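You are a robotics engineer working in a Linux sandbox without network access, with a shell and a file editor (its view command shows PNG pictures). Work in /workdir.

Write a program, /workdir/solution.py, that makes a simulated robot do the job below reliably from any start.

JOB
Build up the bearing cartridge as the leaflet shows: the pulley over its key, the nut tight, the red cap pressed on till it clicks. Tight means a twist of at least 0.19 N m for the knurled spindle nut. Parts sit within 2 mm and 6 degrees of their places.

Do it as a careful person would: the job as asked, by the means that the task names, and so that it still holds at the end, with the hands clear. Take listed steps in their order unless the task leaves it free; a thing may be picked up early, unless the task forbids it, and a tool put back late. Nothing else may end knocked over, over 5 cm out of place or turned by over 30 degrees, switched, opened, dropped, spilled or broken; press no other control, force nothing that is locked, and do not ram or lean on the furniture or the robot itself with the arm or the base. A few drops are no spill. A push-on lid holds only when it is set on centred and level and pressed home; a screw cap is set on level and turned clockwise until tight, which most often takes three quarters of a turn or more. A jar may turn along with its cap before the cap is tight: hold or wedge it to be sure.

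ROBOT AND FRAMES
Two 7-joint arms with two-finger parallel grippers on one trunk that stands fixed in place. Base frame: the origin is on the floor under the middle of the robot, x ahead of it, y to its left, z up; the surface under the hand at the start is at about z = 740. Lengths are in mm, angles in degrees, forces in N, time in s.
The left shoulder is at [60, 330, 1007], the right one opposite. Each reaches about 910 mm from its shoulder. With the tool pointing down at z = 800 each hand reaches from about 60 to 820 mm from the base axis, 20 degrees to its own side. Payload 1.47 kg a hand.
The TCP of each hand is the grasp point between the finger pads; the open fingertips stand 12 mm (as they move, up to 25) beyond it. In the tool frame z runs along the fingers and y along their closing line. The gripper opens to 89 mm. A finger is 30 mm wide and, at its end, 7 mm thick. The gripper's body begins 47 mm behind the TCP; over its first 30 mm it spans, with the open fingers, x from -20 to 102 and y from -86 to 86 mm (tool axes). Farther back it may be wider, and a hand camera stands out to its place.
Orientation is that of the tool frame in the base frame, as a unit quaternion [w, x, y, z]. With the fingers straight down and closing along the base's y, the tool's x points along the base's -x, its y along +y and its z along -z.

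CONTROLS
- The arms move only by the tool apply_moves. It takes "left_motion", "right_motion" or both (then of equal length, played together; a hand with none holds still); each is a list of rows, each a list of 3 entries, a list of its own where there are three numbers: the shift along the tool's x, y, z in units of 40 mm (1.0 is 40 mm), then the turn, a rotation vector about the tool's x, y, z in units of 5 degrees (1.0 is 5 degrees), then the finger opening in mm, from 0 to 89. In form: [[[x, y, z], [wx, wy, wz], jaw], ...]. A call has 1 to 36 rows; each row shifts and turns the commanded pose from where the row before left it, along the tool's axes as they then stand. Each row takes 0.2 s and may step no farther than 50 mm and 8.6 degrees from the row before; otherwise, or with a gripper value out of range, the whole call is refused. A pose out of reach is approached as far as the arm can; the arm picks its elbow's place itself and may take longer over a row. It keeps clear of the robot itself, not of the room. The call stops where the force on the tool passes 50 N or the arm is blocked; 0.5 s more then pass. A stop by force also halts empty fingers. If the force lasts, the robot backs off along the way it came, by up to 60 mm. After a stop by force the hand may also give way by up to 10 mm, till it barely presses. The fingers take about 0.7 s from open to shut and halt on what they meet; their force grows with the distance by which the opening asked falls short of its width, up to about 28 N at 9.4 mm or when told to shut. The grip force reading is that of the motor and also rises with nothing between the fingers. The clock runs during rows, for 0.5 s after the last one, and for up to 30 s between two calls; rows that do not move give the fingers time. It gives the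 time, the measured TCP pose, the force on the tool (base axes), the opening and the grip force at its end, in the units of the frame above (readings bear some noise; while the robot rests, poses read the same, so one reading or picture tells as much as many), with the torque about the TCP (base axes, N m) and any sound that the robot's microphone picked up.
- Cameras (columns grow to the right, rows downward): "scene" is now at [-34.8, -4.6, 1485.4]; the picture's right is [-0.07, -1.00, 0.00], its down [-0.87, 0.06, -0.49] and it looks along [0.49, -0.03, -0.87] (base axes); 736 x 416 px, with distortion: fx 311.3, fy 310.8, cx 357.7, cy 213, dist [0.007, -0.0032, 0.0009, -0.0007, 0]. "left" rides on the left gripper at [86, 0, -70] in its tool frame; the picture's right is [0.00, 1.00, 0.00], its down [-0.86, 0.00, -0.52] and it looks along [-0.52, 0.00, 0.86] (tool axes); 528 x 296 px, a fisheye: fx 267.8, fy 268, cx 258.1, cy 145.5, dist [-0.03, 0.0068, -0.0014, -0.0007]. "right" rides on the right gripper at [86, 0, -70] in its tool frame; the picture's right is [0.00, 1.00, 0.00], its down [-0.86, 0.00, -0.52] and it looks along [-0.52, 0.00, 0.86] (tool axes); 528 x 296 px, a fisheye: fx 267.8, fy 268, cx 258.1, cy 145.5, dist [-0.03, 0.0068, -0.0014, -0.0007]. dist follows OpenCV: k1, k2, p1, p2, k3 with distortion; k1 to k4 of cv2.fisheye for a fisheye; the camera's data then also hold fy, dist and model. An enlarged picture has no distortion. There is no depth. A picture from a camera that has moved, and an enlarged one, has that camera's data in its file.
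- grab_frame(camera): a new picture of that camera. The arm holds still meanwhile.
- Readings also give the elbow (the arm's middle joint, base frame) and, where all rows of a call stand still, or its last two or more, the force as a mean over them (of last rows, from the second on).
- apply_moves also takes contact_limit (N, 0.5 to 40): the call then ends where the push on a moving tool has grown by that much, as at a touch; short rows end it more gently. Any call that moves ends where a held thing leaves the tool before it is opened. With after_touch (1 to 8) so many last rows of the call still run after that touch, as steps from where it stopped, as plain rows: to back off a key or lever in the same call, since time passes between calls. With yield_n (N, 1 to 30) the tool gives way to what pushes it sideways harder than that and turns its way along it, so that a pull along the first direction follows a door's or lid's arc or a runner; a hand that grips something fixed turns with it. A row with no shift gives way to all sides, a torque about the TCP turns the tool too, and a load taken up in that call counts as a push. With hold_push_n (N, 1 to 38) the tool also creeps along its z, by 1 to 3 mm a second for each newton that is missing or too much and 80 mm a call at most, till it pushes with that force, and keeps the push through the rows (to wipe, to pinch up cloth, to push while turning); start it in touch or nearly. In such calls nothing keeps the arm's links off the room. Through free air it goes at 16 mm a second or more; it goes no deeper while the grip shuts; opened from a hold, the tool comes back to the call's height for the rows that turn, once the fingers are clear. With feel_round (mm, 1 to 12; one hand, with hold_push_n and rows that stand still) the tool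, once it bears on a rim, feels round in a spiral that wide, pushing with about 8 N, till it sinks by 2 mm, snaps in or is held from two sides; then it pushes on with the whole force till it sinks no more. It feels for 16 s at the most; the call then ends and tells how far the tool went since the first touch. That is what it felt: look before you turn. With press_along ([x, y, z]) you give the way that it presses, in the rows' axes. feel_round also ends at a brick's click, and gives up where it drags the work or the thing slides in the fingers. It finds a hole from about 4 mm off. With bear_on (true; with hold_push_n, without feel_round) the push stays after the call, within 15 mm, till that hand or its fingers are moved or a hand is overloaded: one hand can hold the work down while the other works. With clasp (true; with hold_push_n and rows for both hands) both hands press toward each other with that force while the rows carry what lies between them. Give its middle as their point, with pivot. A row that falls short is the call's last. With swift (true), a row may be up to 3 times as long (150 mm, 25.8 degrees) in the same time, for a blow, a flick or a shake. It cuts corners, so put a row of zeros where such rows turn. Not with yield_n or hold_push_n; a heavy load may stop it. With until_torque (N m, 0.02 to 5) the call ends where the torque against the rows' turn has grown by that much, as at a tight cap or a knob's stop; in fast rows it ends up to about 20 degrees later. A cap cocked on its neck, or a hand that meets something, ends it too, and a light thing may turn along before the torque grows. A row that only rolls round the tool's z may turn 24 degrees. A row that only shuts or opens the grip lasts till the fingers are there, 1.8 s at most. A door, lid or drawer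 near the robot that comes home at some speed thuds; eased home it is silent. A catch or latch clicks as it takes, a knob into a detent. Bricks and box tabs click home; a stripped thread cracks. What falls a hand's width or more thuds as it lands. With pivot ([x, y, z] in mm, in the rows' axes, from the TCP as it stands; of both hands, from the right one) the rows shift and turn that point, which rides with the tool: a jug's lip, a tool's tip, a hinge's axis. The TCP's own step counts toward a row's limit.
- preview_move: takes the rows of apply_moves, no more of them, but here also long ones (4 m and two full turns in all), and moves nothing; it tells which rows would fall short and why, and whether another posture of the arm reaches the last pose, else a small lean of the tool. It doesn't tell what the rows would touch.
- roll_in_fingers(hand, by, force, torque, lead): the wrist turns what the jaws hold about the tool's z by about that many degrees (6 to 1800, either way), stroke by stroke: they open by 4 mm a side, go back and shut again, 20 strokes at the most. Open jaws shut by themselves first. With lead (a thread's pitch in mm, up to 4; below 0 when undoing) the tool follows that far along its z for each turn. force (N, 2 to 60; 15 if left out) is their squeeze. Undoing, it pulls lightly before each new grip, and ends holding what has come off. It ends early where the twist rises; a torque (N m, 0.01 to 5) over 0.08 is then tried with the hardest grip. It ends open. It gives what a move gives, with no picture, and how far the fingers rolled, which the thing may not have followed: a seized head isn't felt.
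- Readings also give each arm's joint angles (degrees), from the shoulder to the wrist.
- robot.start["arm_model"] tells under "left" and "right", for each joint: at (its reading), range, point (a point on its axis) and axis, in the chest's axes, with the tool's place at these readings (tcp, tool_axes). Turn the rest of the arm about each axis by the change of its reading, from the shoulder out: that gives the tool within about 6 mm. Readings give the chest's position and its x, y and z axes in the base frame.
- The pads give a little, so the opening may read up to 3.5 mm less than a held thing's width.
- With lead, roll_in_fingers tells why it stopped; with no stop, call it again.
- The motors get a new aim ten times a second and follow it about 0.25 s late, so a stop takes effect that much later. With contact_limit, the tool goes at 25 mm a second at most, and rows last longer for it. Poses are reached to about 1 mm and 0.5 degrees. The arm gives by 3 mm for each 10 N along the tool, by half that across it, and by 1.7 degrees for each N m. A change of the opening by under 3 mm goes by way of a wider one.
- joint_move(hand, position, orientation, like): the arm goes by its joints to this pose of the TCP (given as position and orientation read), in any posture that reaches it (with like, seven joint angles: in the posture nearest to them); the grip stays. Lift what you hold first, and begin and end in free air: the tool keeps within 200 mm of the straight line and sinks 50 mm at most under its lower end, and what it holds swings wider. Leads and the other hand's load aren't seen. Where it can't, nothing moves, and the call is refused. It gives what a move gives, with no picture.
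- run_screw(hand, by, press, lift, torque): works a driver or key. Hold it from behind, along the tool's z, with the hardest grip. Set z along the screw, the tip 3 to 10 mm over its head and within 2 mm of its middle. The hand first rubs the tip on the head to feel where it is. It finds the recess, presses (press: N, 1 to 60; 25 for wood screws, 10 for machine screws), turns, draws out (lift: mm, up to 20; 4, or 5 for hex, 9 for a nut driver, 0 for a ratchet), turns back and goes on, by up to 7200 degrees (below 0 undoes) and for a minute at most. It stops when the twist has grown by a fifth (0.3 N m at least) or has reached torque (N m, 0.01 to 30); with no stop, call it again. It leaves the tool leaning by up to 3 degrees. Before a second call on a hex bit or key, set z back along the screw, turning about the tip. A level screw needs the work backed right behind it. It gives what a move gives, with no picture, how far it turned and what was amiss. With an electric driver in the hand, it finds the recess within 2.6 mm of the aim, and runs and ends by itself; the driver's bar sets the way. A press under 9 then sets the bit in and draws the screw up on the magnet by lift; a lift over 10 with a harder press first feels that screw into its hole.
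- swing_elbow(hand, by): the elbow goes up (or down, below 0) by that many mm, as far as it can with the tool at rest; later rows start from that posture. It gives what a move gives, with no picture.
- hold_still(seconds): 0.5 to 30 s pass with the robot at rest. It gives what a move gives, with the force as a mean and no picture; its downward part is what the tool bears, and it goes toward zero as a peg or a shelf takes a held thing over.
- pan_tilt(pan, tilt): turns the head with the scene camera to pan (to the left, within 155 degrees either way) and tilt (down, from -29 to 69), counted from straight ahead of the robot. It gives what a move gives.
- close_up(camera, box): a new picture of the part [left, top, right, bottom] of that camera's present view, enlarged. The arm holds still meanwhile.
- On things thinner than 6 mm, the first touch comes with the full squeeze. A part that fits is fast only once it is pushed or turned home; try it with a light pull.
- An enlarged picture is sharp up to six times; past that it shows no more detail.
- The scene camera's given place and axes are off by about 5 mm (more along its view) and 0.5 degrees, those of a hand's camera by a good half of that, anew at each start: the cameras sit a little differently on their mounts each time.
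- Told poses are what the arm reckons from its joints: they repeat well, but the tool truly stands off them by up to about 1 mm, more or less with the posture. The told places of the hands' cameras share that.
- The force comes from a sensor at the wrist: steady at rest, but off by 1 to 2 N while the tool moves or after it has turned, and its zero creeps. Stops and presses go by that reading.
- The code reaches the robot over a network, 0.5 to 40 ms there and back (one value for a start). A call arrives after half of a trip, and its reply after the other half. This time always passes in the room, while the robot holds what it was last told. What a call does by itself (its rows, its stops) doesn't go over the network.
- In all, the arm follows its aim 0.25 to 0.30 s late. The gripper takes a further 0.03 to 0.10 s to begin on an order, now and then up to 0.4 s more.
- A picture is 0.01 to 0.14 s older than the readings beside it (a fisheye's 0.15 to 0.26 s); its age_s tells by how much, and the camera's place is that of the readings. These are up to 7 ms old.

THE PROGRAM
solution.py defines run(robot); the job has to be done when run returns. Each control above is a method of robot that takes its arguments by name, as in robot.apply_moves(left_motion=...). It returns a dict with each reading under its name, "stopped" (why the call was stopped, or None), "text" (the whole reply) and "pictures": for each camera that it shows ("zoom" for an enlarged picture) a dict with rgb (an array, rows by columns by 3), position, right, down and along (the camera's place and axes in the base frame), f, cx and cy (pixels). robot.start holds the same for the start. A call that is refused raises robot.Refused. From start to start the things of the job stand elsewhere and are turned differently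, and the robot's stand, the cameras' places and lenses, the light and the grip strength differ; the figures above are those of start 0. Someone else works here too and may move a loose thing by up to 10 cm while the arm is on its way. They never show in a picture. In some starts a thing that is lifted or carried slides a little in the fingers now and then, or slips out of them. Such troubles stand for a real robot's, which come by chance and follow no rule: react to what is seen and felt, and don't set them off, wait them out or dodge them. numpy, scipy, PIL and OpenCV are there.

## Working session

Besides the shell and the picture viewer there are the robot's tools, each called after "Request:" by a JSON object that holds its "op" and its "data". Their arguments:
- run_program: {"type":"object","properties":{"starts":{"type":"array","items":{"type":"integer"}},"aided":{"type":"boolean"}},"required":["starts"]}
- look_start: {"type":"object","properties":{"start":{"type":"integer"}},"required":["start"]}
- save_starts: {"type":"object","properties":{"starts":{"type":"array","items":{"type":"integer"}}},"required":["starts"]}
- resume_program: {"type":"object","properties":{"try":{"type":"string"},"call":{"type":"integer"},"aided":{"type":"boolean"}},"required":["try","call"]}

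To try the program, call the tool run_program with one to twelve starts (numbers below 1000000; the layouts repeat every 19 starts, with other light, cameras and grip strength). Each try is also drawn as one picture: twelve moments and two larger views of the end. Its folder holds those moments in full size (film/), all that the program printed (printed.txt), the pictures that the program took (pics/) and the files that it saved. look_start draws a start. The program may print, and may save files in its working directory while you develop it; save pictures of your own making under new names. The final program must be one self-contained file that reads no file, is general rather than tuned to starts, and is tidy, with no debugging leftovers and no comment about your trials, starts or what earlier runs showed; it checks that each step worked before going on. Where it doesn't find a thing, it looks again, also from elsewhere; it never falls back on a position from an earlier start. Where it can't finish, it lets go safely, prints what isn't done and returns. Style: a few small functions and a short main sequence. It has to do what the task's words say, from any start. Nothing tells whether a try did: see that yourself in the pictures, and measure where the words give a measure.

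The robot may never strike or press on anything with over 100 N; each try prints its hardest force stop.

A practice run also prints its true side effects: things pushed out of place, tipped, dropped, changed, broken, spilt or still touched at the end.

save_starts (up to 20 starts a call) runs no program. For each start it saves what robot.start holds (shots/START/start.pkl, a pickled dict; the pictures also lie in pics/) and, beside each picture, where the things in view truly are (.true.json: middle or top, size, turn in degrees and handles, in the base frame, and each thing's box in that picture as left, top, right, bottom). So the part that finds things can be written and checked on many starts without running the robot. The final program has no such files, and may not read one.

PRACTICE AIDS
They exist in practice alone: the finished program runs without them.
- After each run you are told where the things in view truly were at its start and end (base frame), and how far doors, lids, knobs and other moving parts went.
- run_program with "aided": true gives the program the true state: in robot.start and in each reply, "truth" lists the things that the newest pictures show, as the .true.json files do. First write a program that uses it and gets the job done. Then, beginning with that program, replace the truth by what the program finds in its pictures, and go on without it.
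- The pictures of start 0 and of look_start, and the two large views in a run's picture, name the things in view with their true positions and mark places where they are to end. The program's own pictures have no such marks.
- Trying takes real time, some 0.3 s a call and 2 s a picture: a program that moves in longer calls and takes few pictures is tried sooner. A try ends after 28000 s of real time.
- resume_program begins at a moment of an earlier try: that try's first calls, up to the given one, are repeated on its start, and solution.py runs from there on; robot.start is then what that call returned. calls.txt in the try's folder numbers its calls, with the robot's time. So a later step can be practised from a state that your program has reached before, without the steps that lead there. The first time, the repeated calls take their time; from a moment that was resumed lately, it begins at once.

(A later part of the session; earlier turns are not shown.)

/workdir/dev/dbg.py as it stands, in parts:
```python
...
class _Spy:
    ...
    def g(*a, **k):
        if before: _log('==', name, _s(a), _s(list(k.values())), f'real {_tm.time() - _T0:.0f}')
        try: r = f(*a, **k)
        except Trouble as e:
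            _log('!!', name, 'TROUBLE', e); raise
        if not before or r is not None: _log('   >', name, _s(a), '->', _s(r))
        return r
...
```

Request:
{"op": "run_program", "data": {"starts": [0,1,2,5,6,8,13,15], "aided": true}}

```text
start 0: the program ran to its end; ended at 753 s after 577 calls; force stops 0; side effects: none; picture: runs/012_start0/film.png
truly, at the start (base frame, mm): bearing cover middle [468.0, 177.0, 745.0], turned -77.0 degrees; ball bearing middle [489.0, 266.0, 746.0], turned -169.0 degrees; ball bearing middle [478.0, 405.0, 746.0], turned -68.0 degrees; narrow spacer middle [472.0, -142.0, 755.0], turned -120.0 degrees; wide spacer middle [532.0, -100.0, 755.0], turned 90.0 degrees; ball bearing middle [381.0, 188.0, 746.0], turned -173.0 degrees; spindle housing middle [394.0, -303.0, 773.0], turned 91.0 degrees; brass distance ring middle [441.0, -78.0, 747.0], turned -86.0 degrees; bearing cover middle [300.0, -160.0, 745.0], turned -38.0 degrees; toothed pulley middle [295.0, 330.0, 749.0], turned -171.0 degrees; encoder disc middle [323.0, 6.0, 746.0], turned 121.0 degrees; thrust washer middle [233.0, 56.0, 744.0], turned 122.0 degrees; knurled spindle nut middle [554.0, -202.0, 749.0], turned 162.0 degrees; end cap middle [532.0, 166.0, 750.0], turned 168.0 degrees; upright spindle middle [441.0, 20.0, 828.0], turned -90.0 degrees; blue plug gauge middle [363.0, -467.0, 778.0], turned -84.0 degrees
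truly, at the end (base frame, mm): bearing cover middle [441.0, 21.0, 838.0], turned -103.0 degrees; ball bearing middle [441.0, 20.0, 826.0], turned 147.0 degrees; ball bearing middle [441.0, 20.0, 772.0], turned -129.0 degrees; narrow spacer middle [441.0, 20.0, 805.0], turned -123.0 degrees; wide spacer middle [441.0, 20.0, 805.0], turned 107.0 degrees; ball bearing middle [441.0, 20.0, 784.0], turned 153.0 degrees; spindle housing middle [441.0, 20.0, 799.0], turned 102.0 degrees; brass distance ring middle [441.0, 20.0, 839.0], turned -89.0 degrees; bearing cover middle [441.0, 20.0, 761.0], turned 3.0 degrees; toothed pulley middle [294.0, 331.0, 749.0], turned -167.0 degrees; encoder disc middle [323.0, 6.0, 746.0], turned 121.0 degrees; thrust washer middle [233.0, 56.0, 744.0], turned 122.0 degrees; knurled spindle nut middle [554.0, -202.0, 749.0], turned 162.0 degrees; end cap middle [532.0, 166.0, 750.0], turned 168.0 degrees
Step 1: the left arm stopped: stopped in row 1 (left hand): the held thing left the tool; the commanded pose is now the measured one.
Step 4: the left arm stopped: stopped in row 7 (left hand): the held thing left the tool; the commanded pose is now the measured one.
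Step 6: the left arm stopped: stopped in row 7 (left hand): the held thing left the tool; the commanded pose is now the measured one.
Step 10: the right arm stopped: stopped in row 1 (right hand): the held thing left the tool; the commanded pose is now the measured one.
Step 10: the toothed pulley is not well in the fingers.
Step 10: the toothed pulley is not well in the fingers.
Step 10: the toothed pulley is not well in the fingers.
Step 10: the toothed pulley is not well in the fingers.
Step 10: the toothed pulley is not well in the fingers.
Not done: toothed pulley, encoder disc, thrust washer, spindle nut, end cap

start 1: the program ran to its end; ended at 1557 s after 1072 calls; force stops 0; side effects: none; picture: runs/012_start1/film.png
truly, at the start (base frame, mm): bearing cover middle [557.0, 259.0, 745.0], turned -1.0 degrees; ball bearing middle [417.0, 305.0, 746.0], turned 14.0 degrees; ball bearing middle [515.0, 122.0, 746.0], turned -112.0 degrees; narrow spacer middle [618.0, -73.0, 755.0], turned -105.0 degrees; wide spacer middle [611.0, 436.0, 755.0], turned -67.0 degrees; ball bearing middle [532.0, -294.0, 746.0], turned -15.0 degrees; spindle housing middle [620.0, -238.0, 773.0], turned -111.0 degrees; brass distance ring middle [631.0, 22.0, 747.0], turned 166.0 degrees; bearing cover middle [686.0, -354.0, 745.0], turned 37.0 degrees; toothed pulley middle [336.0, 207.0, 749.0], turned 3.0 degrees; encoder disc middle [582.0, -157.0, 746.0], turned 88.0 degrees; thrust washer middle [371.0, -214.0, 744.0], turned 26.0 degrees; knurled spindle nut middle [514.0, -93.0, 749.0], turned 109.0 degrees; end cap middle [399.0, 18.0, 750.0], turned 69.0 degrees; upright spindle middle [541.0, 20.0, 828.0], turned -90.0 degrees; blue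 plug gauge middle [463.0, -467.0, 778.0], turned -84.0 degrees
truly, at the end (base frame, mm): bearing cover middle [542.0, 21.0, 761.0], turned -10.0 degrees; ball bearing middle [542.0, 20.0, 826.0], turned -47.0 degrees; ball bearing middle [542.0, 20.0, 772.0], turned -104.0 degrees; narrow spacer middle [542.0, 20.0, 805.0], turned -127.0 degrees; wide spacer middle [542.0, 20.0, 805.0], turned -119.0 degrees; ball bearing middle [542.0, 20.0, 784.0], turned 27.0 degrees; spindle housing middle [542.0, 20.0, 799.0], turned -92.0 degrees; brass distance ring middle [542.0, 20.0, 839.0], turned -116.0 degrees; bearing cover middle [541.0, 20.0, 838.0], turned 72.0 degrees; toothed pulley middle [542.0, 20.0, 855.0], turned -92.0 degrees; encoder disc middle [542.0, 20.0, 870.0], turned 103.0 degrees; thrust washer middle [542.0, 20.0, 880.0], turned 39.0 degrees; knurled spindle nut middle [542.0, 20.0, 893.0], turned 116.0 degrees; end cap middle [542.0, 20.0, 914.0], turned 78.0 degrees
Step 8: the brass ring catches on the spindle.
Step 8: the brass ring catches on the spindle.
Step 8: the brass ring catches on the spindle.
Step 8: the brass ring catches on the spindle.
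The cartridge is built.

start 2: the program ran to its end; ended at 1182 s after 796 calls; force stops 0; side effects: none; picture: runs/012_start2/film.png
truly, at the start (base frame, mm): bearing cover middle [785.0, 334.0, 745.0], turned -172.0 degrees; ball bearing middle [544.0, 150.0, 746.0], turned 110.0 degrees; ball bearing middle [576.0, 454.0, 746.0], turned 18.0 degrees; narrow spacer middle [633.0, -283.0, 755.0], turned 156.0 degrees; wide spacer middle [701.0, 429.0, 755.0], turned 1.0 degrees; ball bearing middle [712.0, -28.0, 746.0], turned -52.0 degrees; spindle housing middle [530.0, -97.0, 773.0], turned -109.0 degrees; brass distance ring middle [644.0, 209.0, 747.0], turned -85.0 degrees; bearing cover middle [759.0, -275.0, 745.0], turned 42.0 degrees; toothed pulley middle [576.0, 307.0, 749.0], turned -70.0 degrees; encoder disc middle [496.0, 73.0, 746.0], turned 16.0 degrees; thrust washer middle [638.0, -118.0, 744.0], turned 48.0 degrees; knurled spindle nut middle [434.0, -177.0, 749.0], turned 91.0 degrees; end cap middle [660.0, 288.0, 750.0], turned 70.0 degrees; blue plug gauge middle [563.0, -367.0, 778.0], turned -84.0 degrees; small ring gauge middle [483.0, -367.0, 748.0], turned -84.0 degrees
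truly, at the end (base frame, mm): bearing cover middle [637.0, 121.0, 838.0], turned 175.0 degrees; ball bearing middle [637.0, 120.0, 784.0], turned 117.0 degrees; ball bearing middle [637.0, 120.0, 772.0], turned -27.0 degrees; narrow spacer middle [637.0, 120.0, 805.0], turned -164.0 degrees; wide spacer middle [637.0, 120.0, 805.0], turned -22.0 degrees; ball bearing middle [637.0, 120.0, 826.0], turned -31.0 degrees; spindle housing middle [637.0, 120.0, 799.0], turned -79.0 degrees; brass distance ring middle [644.0, 210.0, 747.0], turned -84.0 degrees; bearing cover middle [637.0, 120.0, 761.0], turned 107.0 degrees; toothed pulley middle [637.0, 120.0, 854.0], turned -85.0 degrees; encoder disc middle [637.0, 120.0, 869.0], turned 23.0 degrees; thrust washer middle [502.0, -57.0, 744.0], turned 53.0 degrees; knurled spindle nut middle [637.0, 120.0, 893.0], turned 125.0 degrees; end cap middle [637.0, 120.0, 914.0], turned -8.0 degrees
Step 8: the brass ring has slid in the fingers.
Step 8: the brass ring is not well in the fingers.
Step 10: the toothed pulley catches on the spindle.
Step 10: the toothed pulley catches on the spindle.
Step 10: the toothed pulley catches on the spindle.
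Step 12: the thrust washer is not where it was seen.
The cartridge is built.

start 5: the program ran to its end; ended at 1052 s after 694 calls; force stops 0; side effects: none; picture: runs/012_start5/film.png
truly, at the start (base frame, mm): bearing cover middle [371.0, 208.0, 745.0], turned -98.0 degrees; ball bearing middle [476.0, 347.0, 746.0], turned -152.0 degrees; ball bearing middle [344.0, 70.0, 746.0], turned -18.0 degrees; narrow spacer middle [599.0, -102.0, 755.0], turned -117.0 degrees; wide spacer middle [498.0, 128.0, 755.0], turned 48.0 degrees; ball bearing middle [500.0, -162.0, 746.0], turned -170.0 degrees; spindle housing middle [485.0, -283.0, 773.0], turned 149.0 degrees; brass distance ring middle [645.0, 372.0, 747.0], turned -155.0 degrees; bearing cover middle [594.0, -222.0, 745.0], turned 157.0 degrees; toothed pulley middle [709.0, 250.0, 749.0], turned 10.0 degrees; encoder disc middle [408.0, -26.0, 746.0], turned -179.0 degrees; thrust washer middle [395.0, -260.0, 744.0], turned 13.0 degrees; knurled spindle nut middle [646.0, -359.0, 749.0], turned -161.0 degrees; end cap middle [639.0, 25.0, 750.0], turned -48.0 degrees; upright spindle middle [541.0, 20.0, 828.0], turned -90.0 degrees; blue plug gauge middle [463.0, -467.0, 778.0], turned -84.0 degrees
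truly, at the end (base frame, mm): bearing cover middle [541.0, 20.0, 761.0], turned -123.0 degrees; ball bearing middle [541.0, 20.0, 826.0], turned 142.0 degrees; ball bearing middle [540.0, 20.0, 772.0], turned -62.0 degrees; narrow spacer middle [540.0, 20.0, 805.0], turned -124.0 degrees; wide spacer middle [541.0, 20.0, 805.0], turned 57.0 degrees; ball bearing middle [540.0, 20.0, 784.0], turned -126.0 degrees; spindle housing middle [541.0, 20.0, 799.0], turned -146.0 degrees; brass distance ring middle [541.0, 20.0, 839.0], turned 167.0 degrees; bearing cover middle [541.0, 19.0, 838.0], turned -167.0 degrees; toothed pulley middle [541.0, 20.0, 855.0], turned -92.0 degrees; encoder disc middle [541.0, 20.0, 870.0], turned -167.0 degrees; thrust washer middle [491.0, -288.0, 744.0], turned 10.0 degrees; knurled spindle nut middle [541.0, 20.0, 893.0], turned -83.0 degrees; end cap middle [541.0, 20.0, 914.0], turned 51.0 degrees
Step 12: the thrust washer is not where it was seen.
The cartridge is built.

start 6: the program ran to its end; ended at 566 s after 413 calls; force stops 0; side effects: none; picture: runs/012_start6/film.png
truly, at the start (base frame, mm): bearing cover middle [269.0, 124.0, 745.0], turned -177.0 degrees; ball bearing middle [517.0, 500.0, 746.0], turned -112.0 degrees; ball bearing middle [316.0, 280.0, 746.0], turned 131.0 degrees; narrow spacer middle [299.0, -87.0, 755.0], turned -118.0 degrees; wide spacer middle [475.0, 407.0, 755.0], turned 82.0 degrees; ball bearing middle [238.0, -224.0, 746.0], turned 35.0 degrees; spindle housing middle [499.0, -188.0, 773.0], turned -155.0 degrees; brass distance ring middle [386.0, 205.0, 747.0], turned 154.0 degrees; bearing cover middle [496.0, -65.0, 745.0], turned -109.0 degrees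; toothed pulley middle [271.0, 32.0, 749.0], turned 71.0 degrees; encoder disc middle [403.0, -212.0, 746.0], turned -47.0 degrees; thrust washer middle [528.0, 18.0, 744.0], turned -35.0 degrees; knurled spindle nut middle [391.0, -118.0, 749.0], turned -123.0 degrees; end cap middle [305.0, 405.0, 750.0], turned 36.0 degrees; upright spindle middle [441.0, 70.0, 828.0], turned -90.0 degrees; leaflet middle [677.0, 49.0, 873.0], turned -89.0 degrees
truly, at the end (base frame, mm): bearing cover middle [269.0, 124.0, 745.0], turned -177.0 degrees; ball bearing middle [441.0, 70.0, 784.0], turned -122.0 degrees; ball bearing middle [272.0, 232.0, 746.0], turned 133.0 degrees; narrow spacer middle [441.0, 70.0, 805.0], turned -86.0 degrees; wide spacer middle [441.0, 70.0, 805.0], turned 50.0 degrees; ball bearing middle [441.0, 70.0, 772.0], turned 70.0 degrees; spindle housing middle [499.0, -188.0, 773.0], turned -155.0 degrees; brass distance ring middle [386.0, 205.0, 747.0], turned 154.0 degrees; bearing cover middle [441.0, 70.0, 761.0], turned -75.0 degrees; toothed pulley middle [271.0, 32.0, 749.0], turned 71.0 degrees; encoder disc middle [403.0, -212.0, 746.0], turned -47.0 degrees; thrust washer middle [528.0, 18.0, 744.0], turned -35.0 degrees; knurled spindle nut middle [391.0, -118.0, 749.0], turned -123.0 degrees; end cap middle [305.0, 405.0, 750.0], turned 36.0 degrees
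Step 6: the right arm falls short.
Step 6: the right arm falls short.
Step 6: the right arm falls short.
Step 6: the right arm falls short.
Step 6: the right arm falls short.
Step 6: the right arm falls short.
Not done: ball bearing, spindle housing, brass ring, bearing cover, toothed pulley, encoder disc, thrust washer, spindle nut, end cap

start 8: the program ran to its end; ended at 1126 s after 743 calls; force stops 2, the hardest at 50 N; side effects: none; picture: runs/012_start8/film.png
truly, at the start (base frame, mm): bearing cover middle [505.0, 419.0, 745.0], turned -133.0 degrees; ball bearing middle [344.0, -57.0, 746.0], turned -11.0 degrees; ball bearing middle [366.0, 285.0, 746.0], turned -23.0 degrees; narrow spacer middle [252.0, -241.0, 755.0], turned 89.0 degrees; wide spacer middle [412.0, 186.0, 755.0], turned -93.0 degrees; ball bearing middle [300.0, 64.0, 746.0], turned 7.0 degrees; spindle housing middle [363.0, -385.0, 773.0], turned -99.0 degrees; brass distance ring middle [441.0, 253.0, 747.0], turned 119.0 degrees; bearing cover middle [525.0, -104.0, 745.0], turned 126.0 degrees; toothed pulley middle [286.0, 195.0, 749.0], turned 158.0 degrees; encoder disc middle [474.0, -221.0, 746.0], turned 116.0 degrees; thrust washer middle [523.0, 66.0, 744.0], turned 2.0 degrees; knurled spindle nut middle [378.0, -140.0, 749.0], turned -148.0 degrees; end cap middle [304.0, 120.0, 750.0], turned 101.0 degrees; upright spindle middle [441.0, 20.0, 828.0], turned -90.0 degrees; leaflet middle [722.0, 54.0, 873.0], turned -97.0 degrees
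truly, at the end (base frame, mm): bearing cover middle [441.0, 19.0, 761.0], turned 144.0 degrees; ball bearing middle [441.0, 20.0, 772.0], turned -16.0 degrees; ball bearing middle [366.0, 285.0, 746.0], turned -23.0 degrees; narrow spacer middle [441.0, 20.0, 805.0], turned 114.0 degrees; wide spacer middle [440.0, 20.0, 805.0], turned -144.0 degrees; ball bearing middle [441.0, 20.0, 784.0], turned -17.0 degrees; spindle housing middle [441.0, 20.0, 799.0], turned -118.0 degrees; brass distance ring middle [441.0, 20.0, 827.0], turned 66.0 degrees; bearing cover middle [441.0, 20.0, 838.0], turned 121.0 degrees; toothed pulley middle [441.0, 20.0, 854.0], turned -110.0 degrees; encoder disc middle [441.0, 20.0, 869.0], turned 121.0 degrees; thrust washer middle [441.0, 19.0, 879.0], turned -103.0 degrees; knurled spindle nut middle [441.0, 20.0, 893.0], turned -155.0 degrees; end cap middle [441.0, 20.0, 914.0], turned 82.0 degrees
Step 1: the bearing cover is not well in the fingers.
Step 2: the left arm stopped: stopped in row 7 (left hand): the held thing left the tool; the commanded pose is now the measured one.
Step 2: the ball bearing catches on the spindle.
Step 6: the right arm stopped: stopped in row 3 (right hand): the arm was blocked (forearm on something outside); the commanded pose is now the measured one.
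Step 6: the right arm stopped: stopped in row 3 (right hand): the force on the tool passed its limit at 50 N (the readings are from after the stop); the commanded pose is now the measured one.
Step 6: the right arm stopped: stopped in row 3 (right hand): the arm was blocked; the commanded pose is now the measured one.
Step 6: the right arm stopped: stopped in row 3 (right hand): the arm was blocked; the commanded pose is now the measured one.
Step 6: the right arm stopped: stopped in row 3 (right hand): the force on the tool passed its limit at 50 N (the readings are from after the stop); the commanded pose is now the measured one.
Step 6: the right arm stopped: stopped in row 3 (right hand): the arm was blocked; the commanded pose is now the measured one.
Step 7: the left arm stopped: stopped in row 1 (left hand): the held thing left the tool; the commanded pose is now the measured one.
The cartridge is built.

start 13: the program ran to its end; ended at 1087 s after 727 calls; force stops 0; side effects: none; picture: runs/012_start13/film.png
truly, at the start (base frame, mm): bearing cover middle [376.0, -9.0, 745.0], turned -104.0 degrees; ball bearing middle [419.0, 211.0, 746.0], turned -2.0 degrees; ball bearing middle [549.0, -127.0, 746.0], turned 151.0 degrees; narrow spacer middle [310.0, -108.0, 755.0], turned -96.0 degrees; wide spacer middle [506.0, 95.0, 755.0], turned 21.0 degrees; ball bearing middle [416.0, -229.0, 746.0], turned 89.0 degrees; spindle housing middle [650.0, -330.0, 773.0], turned 38.0 degrees; brass distance ring middle [518.0, 240.0, 747.0], turned -156.0 degrees; bearing cover middle [502.0, -344.0, 745.0], turned 53.0 degrees; toothed pulley middle [442.0, 354.0, 749.0], turned 101.0 degrees; encoder disc middle [377.0, -313.0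, 746.0], turned 166.0 degrees; thrust washer middle [431.0, -126.0, 744.0], turned -133.0 degrees; knurled spindle nut middle [294.0, -272.0, 749.0], turned 58.0 degrees; end cap middle [607.0, -54.0, 750.0], turned 86.0 degrees; upright spindle middle [491.0, -30.0, 828.0], turned -90.0 degrees; blue plug gauge middle [413.0, -517.0, 778.0], turned -84.0 degrees
truly, at the end (base frame, mm): bearing cover middle [490.0, -30.0, 761.0], turned -103.0 degrees; ball bearing middle [491.0, -31.0, 784.0], turned -45.0 degrees; ball bearing middle [491.0, -31.0, 772.0], turned 160.0 degrees; narrow spacer middle [491.0, -31.0, 805.0], turned -91.0 degrees; wide spacer middle [491.0, -30.0, 805.0], turned 15.0 degrees; ball bearing middle [491.0, -31.0, 826.0], turned 116.0 degrees; spindle housing middle [491.0, -31.0, 799.0], turned 87.0 degrees; brass distance ring middle [491.0, -30.0, 839.0], turned 162.0 degrees; bearing cover middle [490.0, -30.0, 838.0], turned 87.0 degrees; toothed pulley middle [491.0, -30.0, 855.0], turned -91.0 degrees; encoder disc middle [491.0, -31.0, 870.0], turned -168.0 degrees; thrust washer middle [491.0, -31.0, 880.0], turned -113.0 degrees; knurled spindle nut middle [491.0, -30.0, 893.0], turned 82.0 degrees; end cap middle [491.0, -30.0, 914.0], turned 132.0 degrees
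Step 7: the spindle housing catches on the spindle.
Step 14: the end cap catches on the spindle.
The cartridge is built.

start 15: the program ran to its end; ended at 990 s after 763 calls; force stops 0; side effects: none; picture: runs/012_start15/film.png
truly, at the start (base frame, mm): bearing cover middle [550.0, 192.0, 745.0], turned 94.0 degrees; ball bearing middle [460.0, 376.0, 746.0], turned 47.0 degrees; ball bearing middle [488.0, 47.0, 746.0], turned -94.0 degrees; narrow spacer middle [686.0, -414.0, 755.0], turned 146.0 degrees; wide spacer middle [828.0, 216.0, 755.0], turned 164.0 degrees; ball bearing middle [425.0, -341.0, 746.0], turned -159.0 degrees; spindle housing middle [662.0, -214.0, 773.0], turned -65.0 degrees; brass distance ring middle [436.0, -26.0, 747.0], turned 98.0 degrees; bearing cover middle [700.0, -27.0, 745.0], turned 5.0 degrees; toothed pulley middle [727.0, 300.0, 749.0], turned -143.0 degrees; encoder disc middle [551.0, -166.0, 746.0], turned 69.0 degrees; thrust washer middle [432.0, 135.0, 744.0], turned -120.0 degrees; knurled spindle nut middle [408.0, -122.0, 749.0], turned 28.0 degrees; end cap middle [568.0, 89.0, 750.0], turned 57.0 degrees; upright spindle middle [591.0, -30.0, 828.0], turned -90.0 degrees; blue plug gauge middle [513.0, -517.0, 778.0], turned -84.0 degrees
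truly, at the end (base frame, mm): bearing cover middle [591.0, -29.0, 761.0], turned 97.0 degrees; ball bearing middle [590.0, -30.0, 772.0], turned -34.0 degrees; ball bearing middle [591.0, -30.0, 784.0], turned -76.0 degrees; narrow spacer middle [590.0, -30.0, 805.0], turned -176.0 degrees; wide spacer middle [590.0, -30.0, 805.0], turned 147.0 degrees; ball bearing middle [590.0, -30.0, 826.0], turned -131.0 degrees; spindle housing middle [590.0, -30.0, 799.0], turned -46.0 degrees; brass distance ring middle [590.0, -29.0, 839.0], turned 113.0 degrees; bearing cover middle [590.0, -29.0, 838.0], turned 0.0 degrees; toothed pulley middle [590.0, -30.0, 855.0], turned -90.0 degrees; encoder disc middle [591.0, -29.0, 870.0], turned 81.0 degrees; thrust washer middle [591.0, -30.0, 880.0], turned -143.0 degrees; knurled spindle nut middle [491.0, -89.0, 749.0], turned -1.0 degrees; end cap middle [568.0, 89.0, 750.0], turned 57.0 degrees
Step 5: the left arm stopped: stopped in row 3 (left hand): the held thing left the tool; the commanded pose is now the measured one.
Step 5: the wide spacer is not well in the fingers.
Step 13: the right arm stopped: stopped in row 6 (right hand): the held thing left the tool; the commanded pose is now the measured one.
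Step 13: the spindle nut is not well in the fingers.
Step 13: the spindle nut is not well in the fingers.
Step 13: the spindle nut is not well in the fingers.
Step 13: the spindle nut is not well in the fingers.
Step 13: the spindle nut is not well in the fingers.
Not done: spindle nut, end cap
```

```bash
cd /workdir; ./show.sh '012_*' | sed -E 's/( T){6,}/ T×many/g; s/ SIDE//2g' | cut -c1-240
```

```text
012_start0
  cover#45 l63/24 <thud#62> [the held thing left the tool#63] !! the left arm stopped s0.1 seatNone
  narrow#185 l63/23 [the held thing left the tool#202] !! the left arm stopped s0.14 seatNone
  bearing#288 l63/23 [the held thing left the tool#310] !! the left arm stopped s0.15 seatNone
  pulley#465 r25/22 SET_DOWN <thud#484> [the held thing left the tool#485] !! the right arm stopped s0.18 seat11.9
  pulley#490 l0/24 !! the toothed pulley is not well in the fingers s0.18 seat11.7
  pulley#510 l0/24 !! the toothed pulley is not well in the fingers s0.18 seat11.8
  pulley#527 l0/24 !! the toothed pulley is not well in the fingers s0.18 seat11.6
  pulley#543 l0/24 !! the toothed pulley is not well in the fingers s0.19 seat11.8
  pulley#561 l0/24 !! the toothed pulley is not well in the fingers s0.18 seat11.7 END real 938.
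012_start1
  cover#45 SIDE l63/24 seat1.3
  bearing#313 SIDE l0/23 SET_DOWN T l63/24 seat1.0
  ring#445 SIDE l0/8 SET_DOWN T l63/24 h0.6/7°dz-2.7 seat6.7
  ring#516 SIDE l63/24 T×many !! the brass ring catches on the spindle seat6.7
  ring#578 SIDE l63/24 T×many !! the brass ring catches on the spindle seat6.9
  ring#639 SIDE l63/24 T×many !! the brass ring catches on the spindle seat6.6
  ring#700 SIDE l63/24 T×many !! the brass ring catches on the spindle seat2.0
  washer#926 r0/23 T×many seat2.2
  nut#976 r0/23 T [the twist at the wrist rose to#1006] [the torque grew by the amount #1009] seat3.4
  cap#1017 l0/23 T×many <snap#1065> seat2.3 END real 2523
012_start13
  housing#281 r63/24 T×many !! the spindle housing catches on the spindle seat-2.2
  disc#476 SIDE r0/23 f0.29 tip(-0.5,-1.2;0.55) seat-1.0
  washer#516 SIDE r0/23 tip(0.4,-1.3;0.34) seat-1.1
  nut#559 SIDE l0/22 tip(-0.3,1.2;0.48) T [the twist at the wrist rose to#595] [the torque grew by the amount #598] seat-0.7
  cap#606 SIDE r0/7 h0.51/-1°dz-3.3 T×many !! the end cap catches on the spindle SET_DOWN T s0.14 seatNone
  cap#684 SIDE l0/8 <snap#720> seat-2.4 END real 1691
012_start15
  cover#45 SIDE l63/24 h0.59/1°dz-3.3 seat2.3
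  bearing#143 SIDE r63/23 h0.59/3°dz-1.4 seat1.3
  wide#233 SIDE l63/22 <thud#261> [the held thing left the tool#262] !! the left arm stopped s0.16 seat36.7
  wide#267 SIDE r63/24 !! the wide spacer is not well in the fingers s0.16 seatNone
  cover#482 SIDE l63/-4 seat1.2
  pulley#524 l0/22 T T T T seat2.1
  disc#578 r0/22 T T seat2.0
  nut#652 r0/22 [the held thing left the tool#672] <thud#672> !! the right arm stopped [the held thing left the tool#673] seat5.1
  nut#677 r0/22 !! the spindle nut is not well in the fingers seat5.1
  nut#693 r0/22 !! the spindle nut is not well in the fingers seat5.2
  nut#710 r0/22 !! the spindle nut is not well in the fingers seat5.2
  nut#727 r0/22 !! the spindle nut is not well in the fingers s0.19 seat5.1
  nut#746 r0/22 !! the spindle nut is not well in the fingers seat5.2 END real 1245
012_start2
  ring#330 l63/16 h0.63/10°dz-2.2 !! the brass ring has slid in the fingers SET_DOWN T seat3.5
  ring#363 l63/24 !! the brass ring is not well in the fingers seat3.3
  pulley#422 l0/22 T×many !! the toothed pulley catches on the spindle seat19.0
  pulley#495 l0/22 T×many !! the toothed pulley catches on the spindle seat18.8
  pulley#545 l0/22 T×many !! the toothed pulley catches on the spindle seat17.5
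  pulley#595 l0/22 T T T T seat0.5
  disc#627 l0/22 tip(-3.4,0.3;0.53) seat0.6
  washer#662 r0/22 SET_DOWN T l0/22 f0.06 !! the thrust washer is not where it was seen seat-5.1
  nut#700 l0/22 T [the twist at the wrist rose to#731] [the torque grew by the amount #734] seat3.0
  cap#742 l0/22 T×many <snap#789> seat2.0 END real 1936
012_start5
  cover#45 SIDE r63/24 seat2.2
  disc#523 SIDE l0/23 f0.29 seat1.5
  washer#566 SIDE r0/23 f0.07 !! the thrust washer is not where it was seen seat-4.7
  nut#591 SIDE r0/22 T [the twist at the wrist rose to#632] [the torque grew by the amount #635] seat2.5
  cap#643 SIDE l0/12 h0.44/-0°dz3.1 T×many <snap#687> seat1.5 END real 1534
012_start6
  cover#45 l63/21 h0.68/4°dz-2.2 tip(1.0,1.3;0.38) seat1.0
  bearing#86 l63/23 h0.63/4°dz-4.2 tip(-1.2,-0.5;0.54) seat-0.3
  bearing#126 l0/23 SET_DOWN T r63/22 seat-0.3
  wide#225 l63/20 tip(1.2,0.4;0.37) seat-0.3
  bearing#267 r0/22 SET_DOWN T r63/20 !! the right arm falls short s0.15 seatNone
  bearing#308 r63/19 !! the right arm falls short s0.14 seatNone
  bearing#329 r63/19 !! the right arm falls short s0.14 seatNone
  bearing#350 r63/19 !! the right arm falls short s0.14 seatNone
  bearing#371 r63/19 !! the right arm falls short s0.14 seatNone
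  bearing#392 r63/19 !! the right arm falls short s0.14 seatNone END real 692.
012_start8
  cover#45 l63/24 h0.68/0°dz-5.2 [the held thing left the tool#69] <thud#69> !! the bearing cover is not well in the fingers seat2.4
  bearing#75 l63/24 [the held thing left the tool#93] !! the left arm stopped s0.15 seatNone
  bearing#98 l63/24 T×many !! the ball bearing catches on the spindle seat0.8
  bearing#288 r63/18 [the arm was blocked (forearm o#298] !! the right arm stopped s0.16 seatNone
  bearing#304 r63/18 [the force on the tool passed i#314] !! the right arm stopped s0.16 seatNone
  bearing#320 r63/18 [the arm was blocked#330] !! the right arm stopped s0.16 seatNone
  bearing#336 r63/18 [the arm was blocked#346] !! the right arm stopped s0.16 seatNone
  bearing#352 r63/18 [the force on the tool passed i#362] !! the right arm stopped s0.16 seatNone
  bearing#368 r63/18 [the arm was blocked#378] !! the right arm stopped s0.16 seat-2.9
  housing#384 l63/22 <thud#401> [the held thing left the tool#402] !! the left arm stopped s0.15 seatNone
  pulley#523 r0/23 h0.38/-1°dz-7.0 seat0.8
  nut#647 r0/23 T [the twist at the wrist rose to#675] [the torque grew by the amount #678] seat3.0
  cap#686 r0/23 T×many <snap#736> seat2.1 END real 1608
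```

```bash
cd /workdir/runs; p(){ sed -n "/#$2 /,/#$3 /p" $1/log.txt | grep -v 'finds\|== survey' | sed 's/apply_move \(left_mo\|right_m\)=/m/; s/  */ /g; s/\[ /[/g; s/the commanded pose.*//' | cut -c1-${4:-170}; echo; }; p 012_start8 292 299 220;  p 012_start6 312 322; p 012_start13 594 598 600 | grep -v truth; p 012_start13 716 721; p 012_start13 638 646
```

```text
 #594 roll_in_fi by=1800 lead=1.5 torque=0.3 t=910 p[490.3 -30.2 915.4] F[-2.5 -1.5 1.4] w55.6 g0.1 q[-2 28 50 100 -24 63 -175] | fingers rolled: 900.0 | strokes: 6
 #595 roll_in_fi by=1800 lead=1.5 torque=0.3 t=935 p[489.5 -30.3 914.9] F[-1.2 -0.9 0.9] w56.0 g0.2 q[9 24 37 100 -16 62 -107] STOP the twist at the wrist rose to the torque asked for | fingers rolled: 133.0 | strokes: 3 | stopped: the twist at the wrist rose to the torque asked for
 #597 m1 t=936 p[489.5 -30.3 914.9] F[-1.4 -1.2 0.9] w37.6 g27.2
 #598 m20 until_t=0.25 t=937 p[489.5 -30.3 914.9] F[0.2 0. 0.1] w37.6 g27.4 q[9 24 37 100 -16 62 -107] STOP the torque grew by the amount asked | left_wrist_torque: [0.0, 0.02, -0.04] | stopped in row 3 (left hand): the torque grew by the amount asked; 

 #716 m2 t=1072 p[489.6 -29.4 960.3] F[0.5 0.3 -0.3] w21.6 g27.9
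 #717 m1 t=1073 p[489.7 -29.2 947.1] F[0.4 -0.6 0. ] w21.6 g27.6
 #718 m1 t=1074 p[489.8 -28.9 948. ] F[0.5 0.1 -0.1] w21.6 g27.7
 > line_up ( (7.64 left -84.60 0 -39.88 0) end cap) -> [491.3 -29.5 740. ]
== press_on (left end cap [491.3 -29.5 904. ]) () real 1661
== slide_on (left end cap [491.3 -29.5 904. ]) (5) real 1661
 #719 m6 contact=8 t=1076 p[490.8 -30.1 933.8] F[0.7 -0.7 5.8] w21.6 g27.9
 #720 m17 contact=35 t=1080 p[491.5 -30.7 931.7] F[-7.2 6.9 24.7] w21.6 g27.6 q[31 19 10 99 -4 61 3] | heard: snap
 #721 m1 t=1081 p[492. -31. 931.2] F[0. 0.2 -0.3] w33.6 g0.0
```

```bash
cd /workdir; cat > p.sh <<'EOF'
#!/bin/bash
awk -v a=$2 -v b=$3 '/^  #/{n=substr($1,2)+0} n>=a&&n<=b' /workdir/runs/$1/log.txt | grep -v 'finds\|== survey' | sed 's/apply_move \(left_mo\|right_m\)=/m/; s/  */ /g; s/\[ /[/g; s/the commanded pose.*//; s/contact=/c/; s/ t=[0-9]*//; s/ g[0-9.]*\( \|$\)/ /' | cut -c1-${4:-170}; echo
EOF
chmod +x p.sh; ./p.sh 012_start8 292 299 220; ./p.sh 012_start6 312 322; ./p.sh 012_start13 641 649; ./p.sh 012_start13 667 674;  ./p.sh 012_start1 1046 1052;  ./p.sh 012_start1 1060 1066
```

```text
 #293 m26 p[409.6 -51. 1040.6] F[-2.4 1.1 -1.6] w60.5 q[28 -6 10 111 1 75 -89]
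 #294 m13 p[372.3 278.6 957.4] F[-2.3 0.6 -1.5] w60.5 q[30 46 24 73 50 70 -110]
 > approach ((18.11 right 135.84 63 102.68 63) ball bearing [363. 287. 740.]) -> right
 #295 m4 p[371.7 278.1 855.2] F[-2.6 0.5 -1.6] w60.5 
 #296 m1 p[371.5 278.1 855.5] F[-2.5 0.5 -1.7] w60.5 
 > locate (pic ball bearing [363. 287. 740.] (12 12 0)) -> ([364.8 285. 740. ] 0.00 0.56)
 #298 m3 p[376.5 282.9 825.8] F[-2.3 0.2 -1.7] w60.5 STOP the arm was blocked (forearm on something outside)
!! mount TROUBLE the right arm stopped: stopped in row 3 (right hand): the arm was blocked (forearm on something outside); 
 #299 m1 p[400. 330. 1219.8] F[0. -0.4 0. ] w44.1 

 #313 m11 p[428.6 -79.8 1040.9] F[-0.7 -0.7 0.7] w60.8 q[4 -7 28 112 4 75 85]
 #314 m20 p[260.7 220.6 956.8] F[-0.4 -0.6 0.5] w60.8 q[39 20 52 119 -93 66 124]
 > approach ((18.82 right 21.29 63 -7.59 63) ball bearing [271. 228. 740.]) -> right
 #315 m4 p[260.8 220.7 957.1] F[0.4 0. 0.3] w60.8 
 #316 m1 p[260.8 220.6 957.1] F[0.3 -0.1 0. ] w60.8 
 > locate (pic ball bearing [271. 228. 740.] (12 12 0)) -> ([271.4 231.4 740. ] 0.00 0.62)
 #318 m6 p[260.8 220.6 957.1] F[0.4 -0.1 0. ] w60.8 
 #319 m1 p[260.8 220.6 957.1] F[0.4 -0.3 0.5] w60.8 
 > locate (pic ball bearing [271.4 231.4 740. ] (5 5 0)) -> ([271.4 231.5 740. ] 0.00 0.62)
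== grasp (right ball bearing [271.4 231.5 740. ]) () real 554
 #321 m6 p[260.8 220.6 957.1] F[0.4 -0.2 0.4] w60.8 
 #322 m6 p[260.8 220.6 957.1] F[0.3 -0.2 0.1] w60.8 

 #641 m1 p[493.9 -28.5 952.3] F[0.1 -0.2 -0.1] w21.6 
 > line_up ( (7.08 right 101.90 0 34.82 0) end cap) -> [490.5 -30.1 740.3]
== press_on (right end cap [490.5 -30.1 904.3]) () real 1485
== slide_on (right end cap [490.5 -30.1 904.3]) (5) real 1485
 #642 m6 c8 p[493.8 -28.2 945.1] F[0. 0.2 0.2] w21.6 STOP touch
 #643 m1 p[492.3 -28. 947.2] F[0.1 -0.2 0.1] w21.6 
 #644 m5 c8 p[492.6 -27.5 945.2] F[0. 0.3 0.4] w21.6 STOP touch
 #645 m1 p[493.7 -29.2 947.2] F[0.2 0.2 -0.1] w21.6 
 #646 m4 c8 p[494. -28.7 944.9] F[0.1 -0.2 1.2] w21.6 STOP touch
 #647 m1 p[493.7 -28.1 947.1] F[-0.2 0. -0.4] w21.6 
 #648 m4 c8 p[494. -26.8 944.9] F[-0.2 -0.1 0.3] w21.6 STOP touch
 #649 m1 p[491.7 -29.8 946.7] F[0.1 0. 0.1] w21.6 

 #667 m1 p[493.5 -28.9 944.6] F[-4. -1.3 1.5] w21.6 
 #668 m4 c8 p[496.5 -28.1 944.8] F[0.1 0. 0.1] w21.6 STOP touch
 #669 m1 p[490.9 -26.5 946.7] F[-0.1 0. 0. ] w21.6 
 #670 m4 c8 p[491.7 -26. 944.9] F[0.1 0.1 0.7] w21.6 STOP touch
 #671 m1 p[492.4 -31.4 946.7] F[0.1 0.2 0.1] w21.6 
!! slide_on TROUBLE the end cap catches on the spindle
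!! press_on TROUBLE the end cap catches on the spindle
!! mount TROUBLE the end cap catches on the spindle
 #672 m1 p[399.8 330.2 1220.2] F[1.5 0.9 -0.2] w50.0 
 #673 m1 p[492.4 -31.2 947. ] F[-0.1 -0.2 0. ] w21.6 
== set_down (right [606.9 -52.6 740. ] 101.90 0.00) () real 1588
 #674 m1 p[492.8 -31.5 963.9] F[0.2 0.1 -0.2] w21.6 

 #1046 m6 c8 p[543.6 19.5 943.7] F[-0.7 0.4 0.4] w22.1 STOP touch
 #1047 m1 p[543.7 19.8 946.2] F[-0.1 0. 0.1] w22.1 
 #1048 m5 c8 p[543. 20. 943.2] F[-0.7 0.1 0. ] w22.1 STOP touch
 #1049 m1 p[544.4 18.2 945.2] F[0. -0.1 -0.3] w22.1 
 #1050 m4 c8 p[544.2 18. 944.3] F[-0.2 0.1 0.4] w22.1 STOP touch
 #1051 m1 p[543.9 21.3 947.1] F[0. 0. 0.3] w22.1 
 #1052 m5 c8 p[543.7 20.2 943.2] F[0.2 -0.3 0. ] w22.1 STOP touch

 #1060 m4 c8 p[543.4 18.7 942.7] F[-0.2 0.8 0.7] w22.1 STOP touch
 #1061 m1 p[545.3 19.5 945.5] F[-0.2 0.3 0.1] w22.1 
 #1062 m4 c8 p[545.3 19.8 943.5] F[0.2 -0.3 1.1] w22.1 STOP touch
 #1063 m1 p[542.2 20.8 945.7] F[0.1 -0.2 0.3] w22.1 
 #1064 m4 c8 p[542.1 20.2 934.8] F[2.6 -0.2 1.4] w22.1 
 #1065 m14 c35 p[542.3 19.8 932.2] F[-4.6 4.6 18.2] w22.1 q[17 22 18 95 -8 64 5] | heard: snap
 #1066 m1 p[542.7 20. 931.9] F[-0.2 -0.1 0. ] w33.9 
 > mount ( end cap 164 () None) -> True
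```

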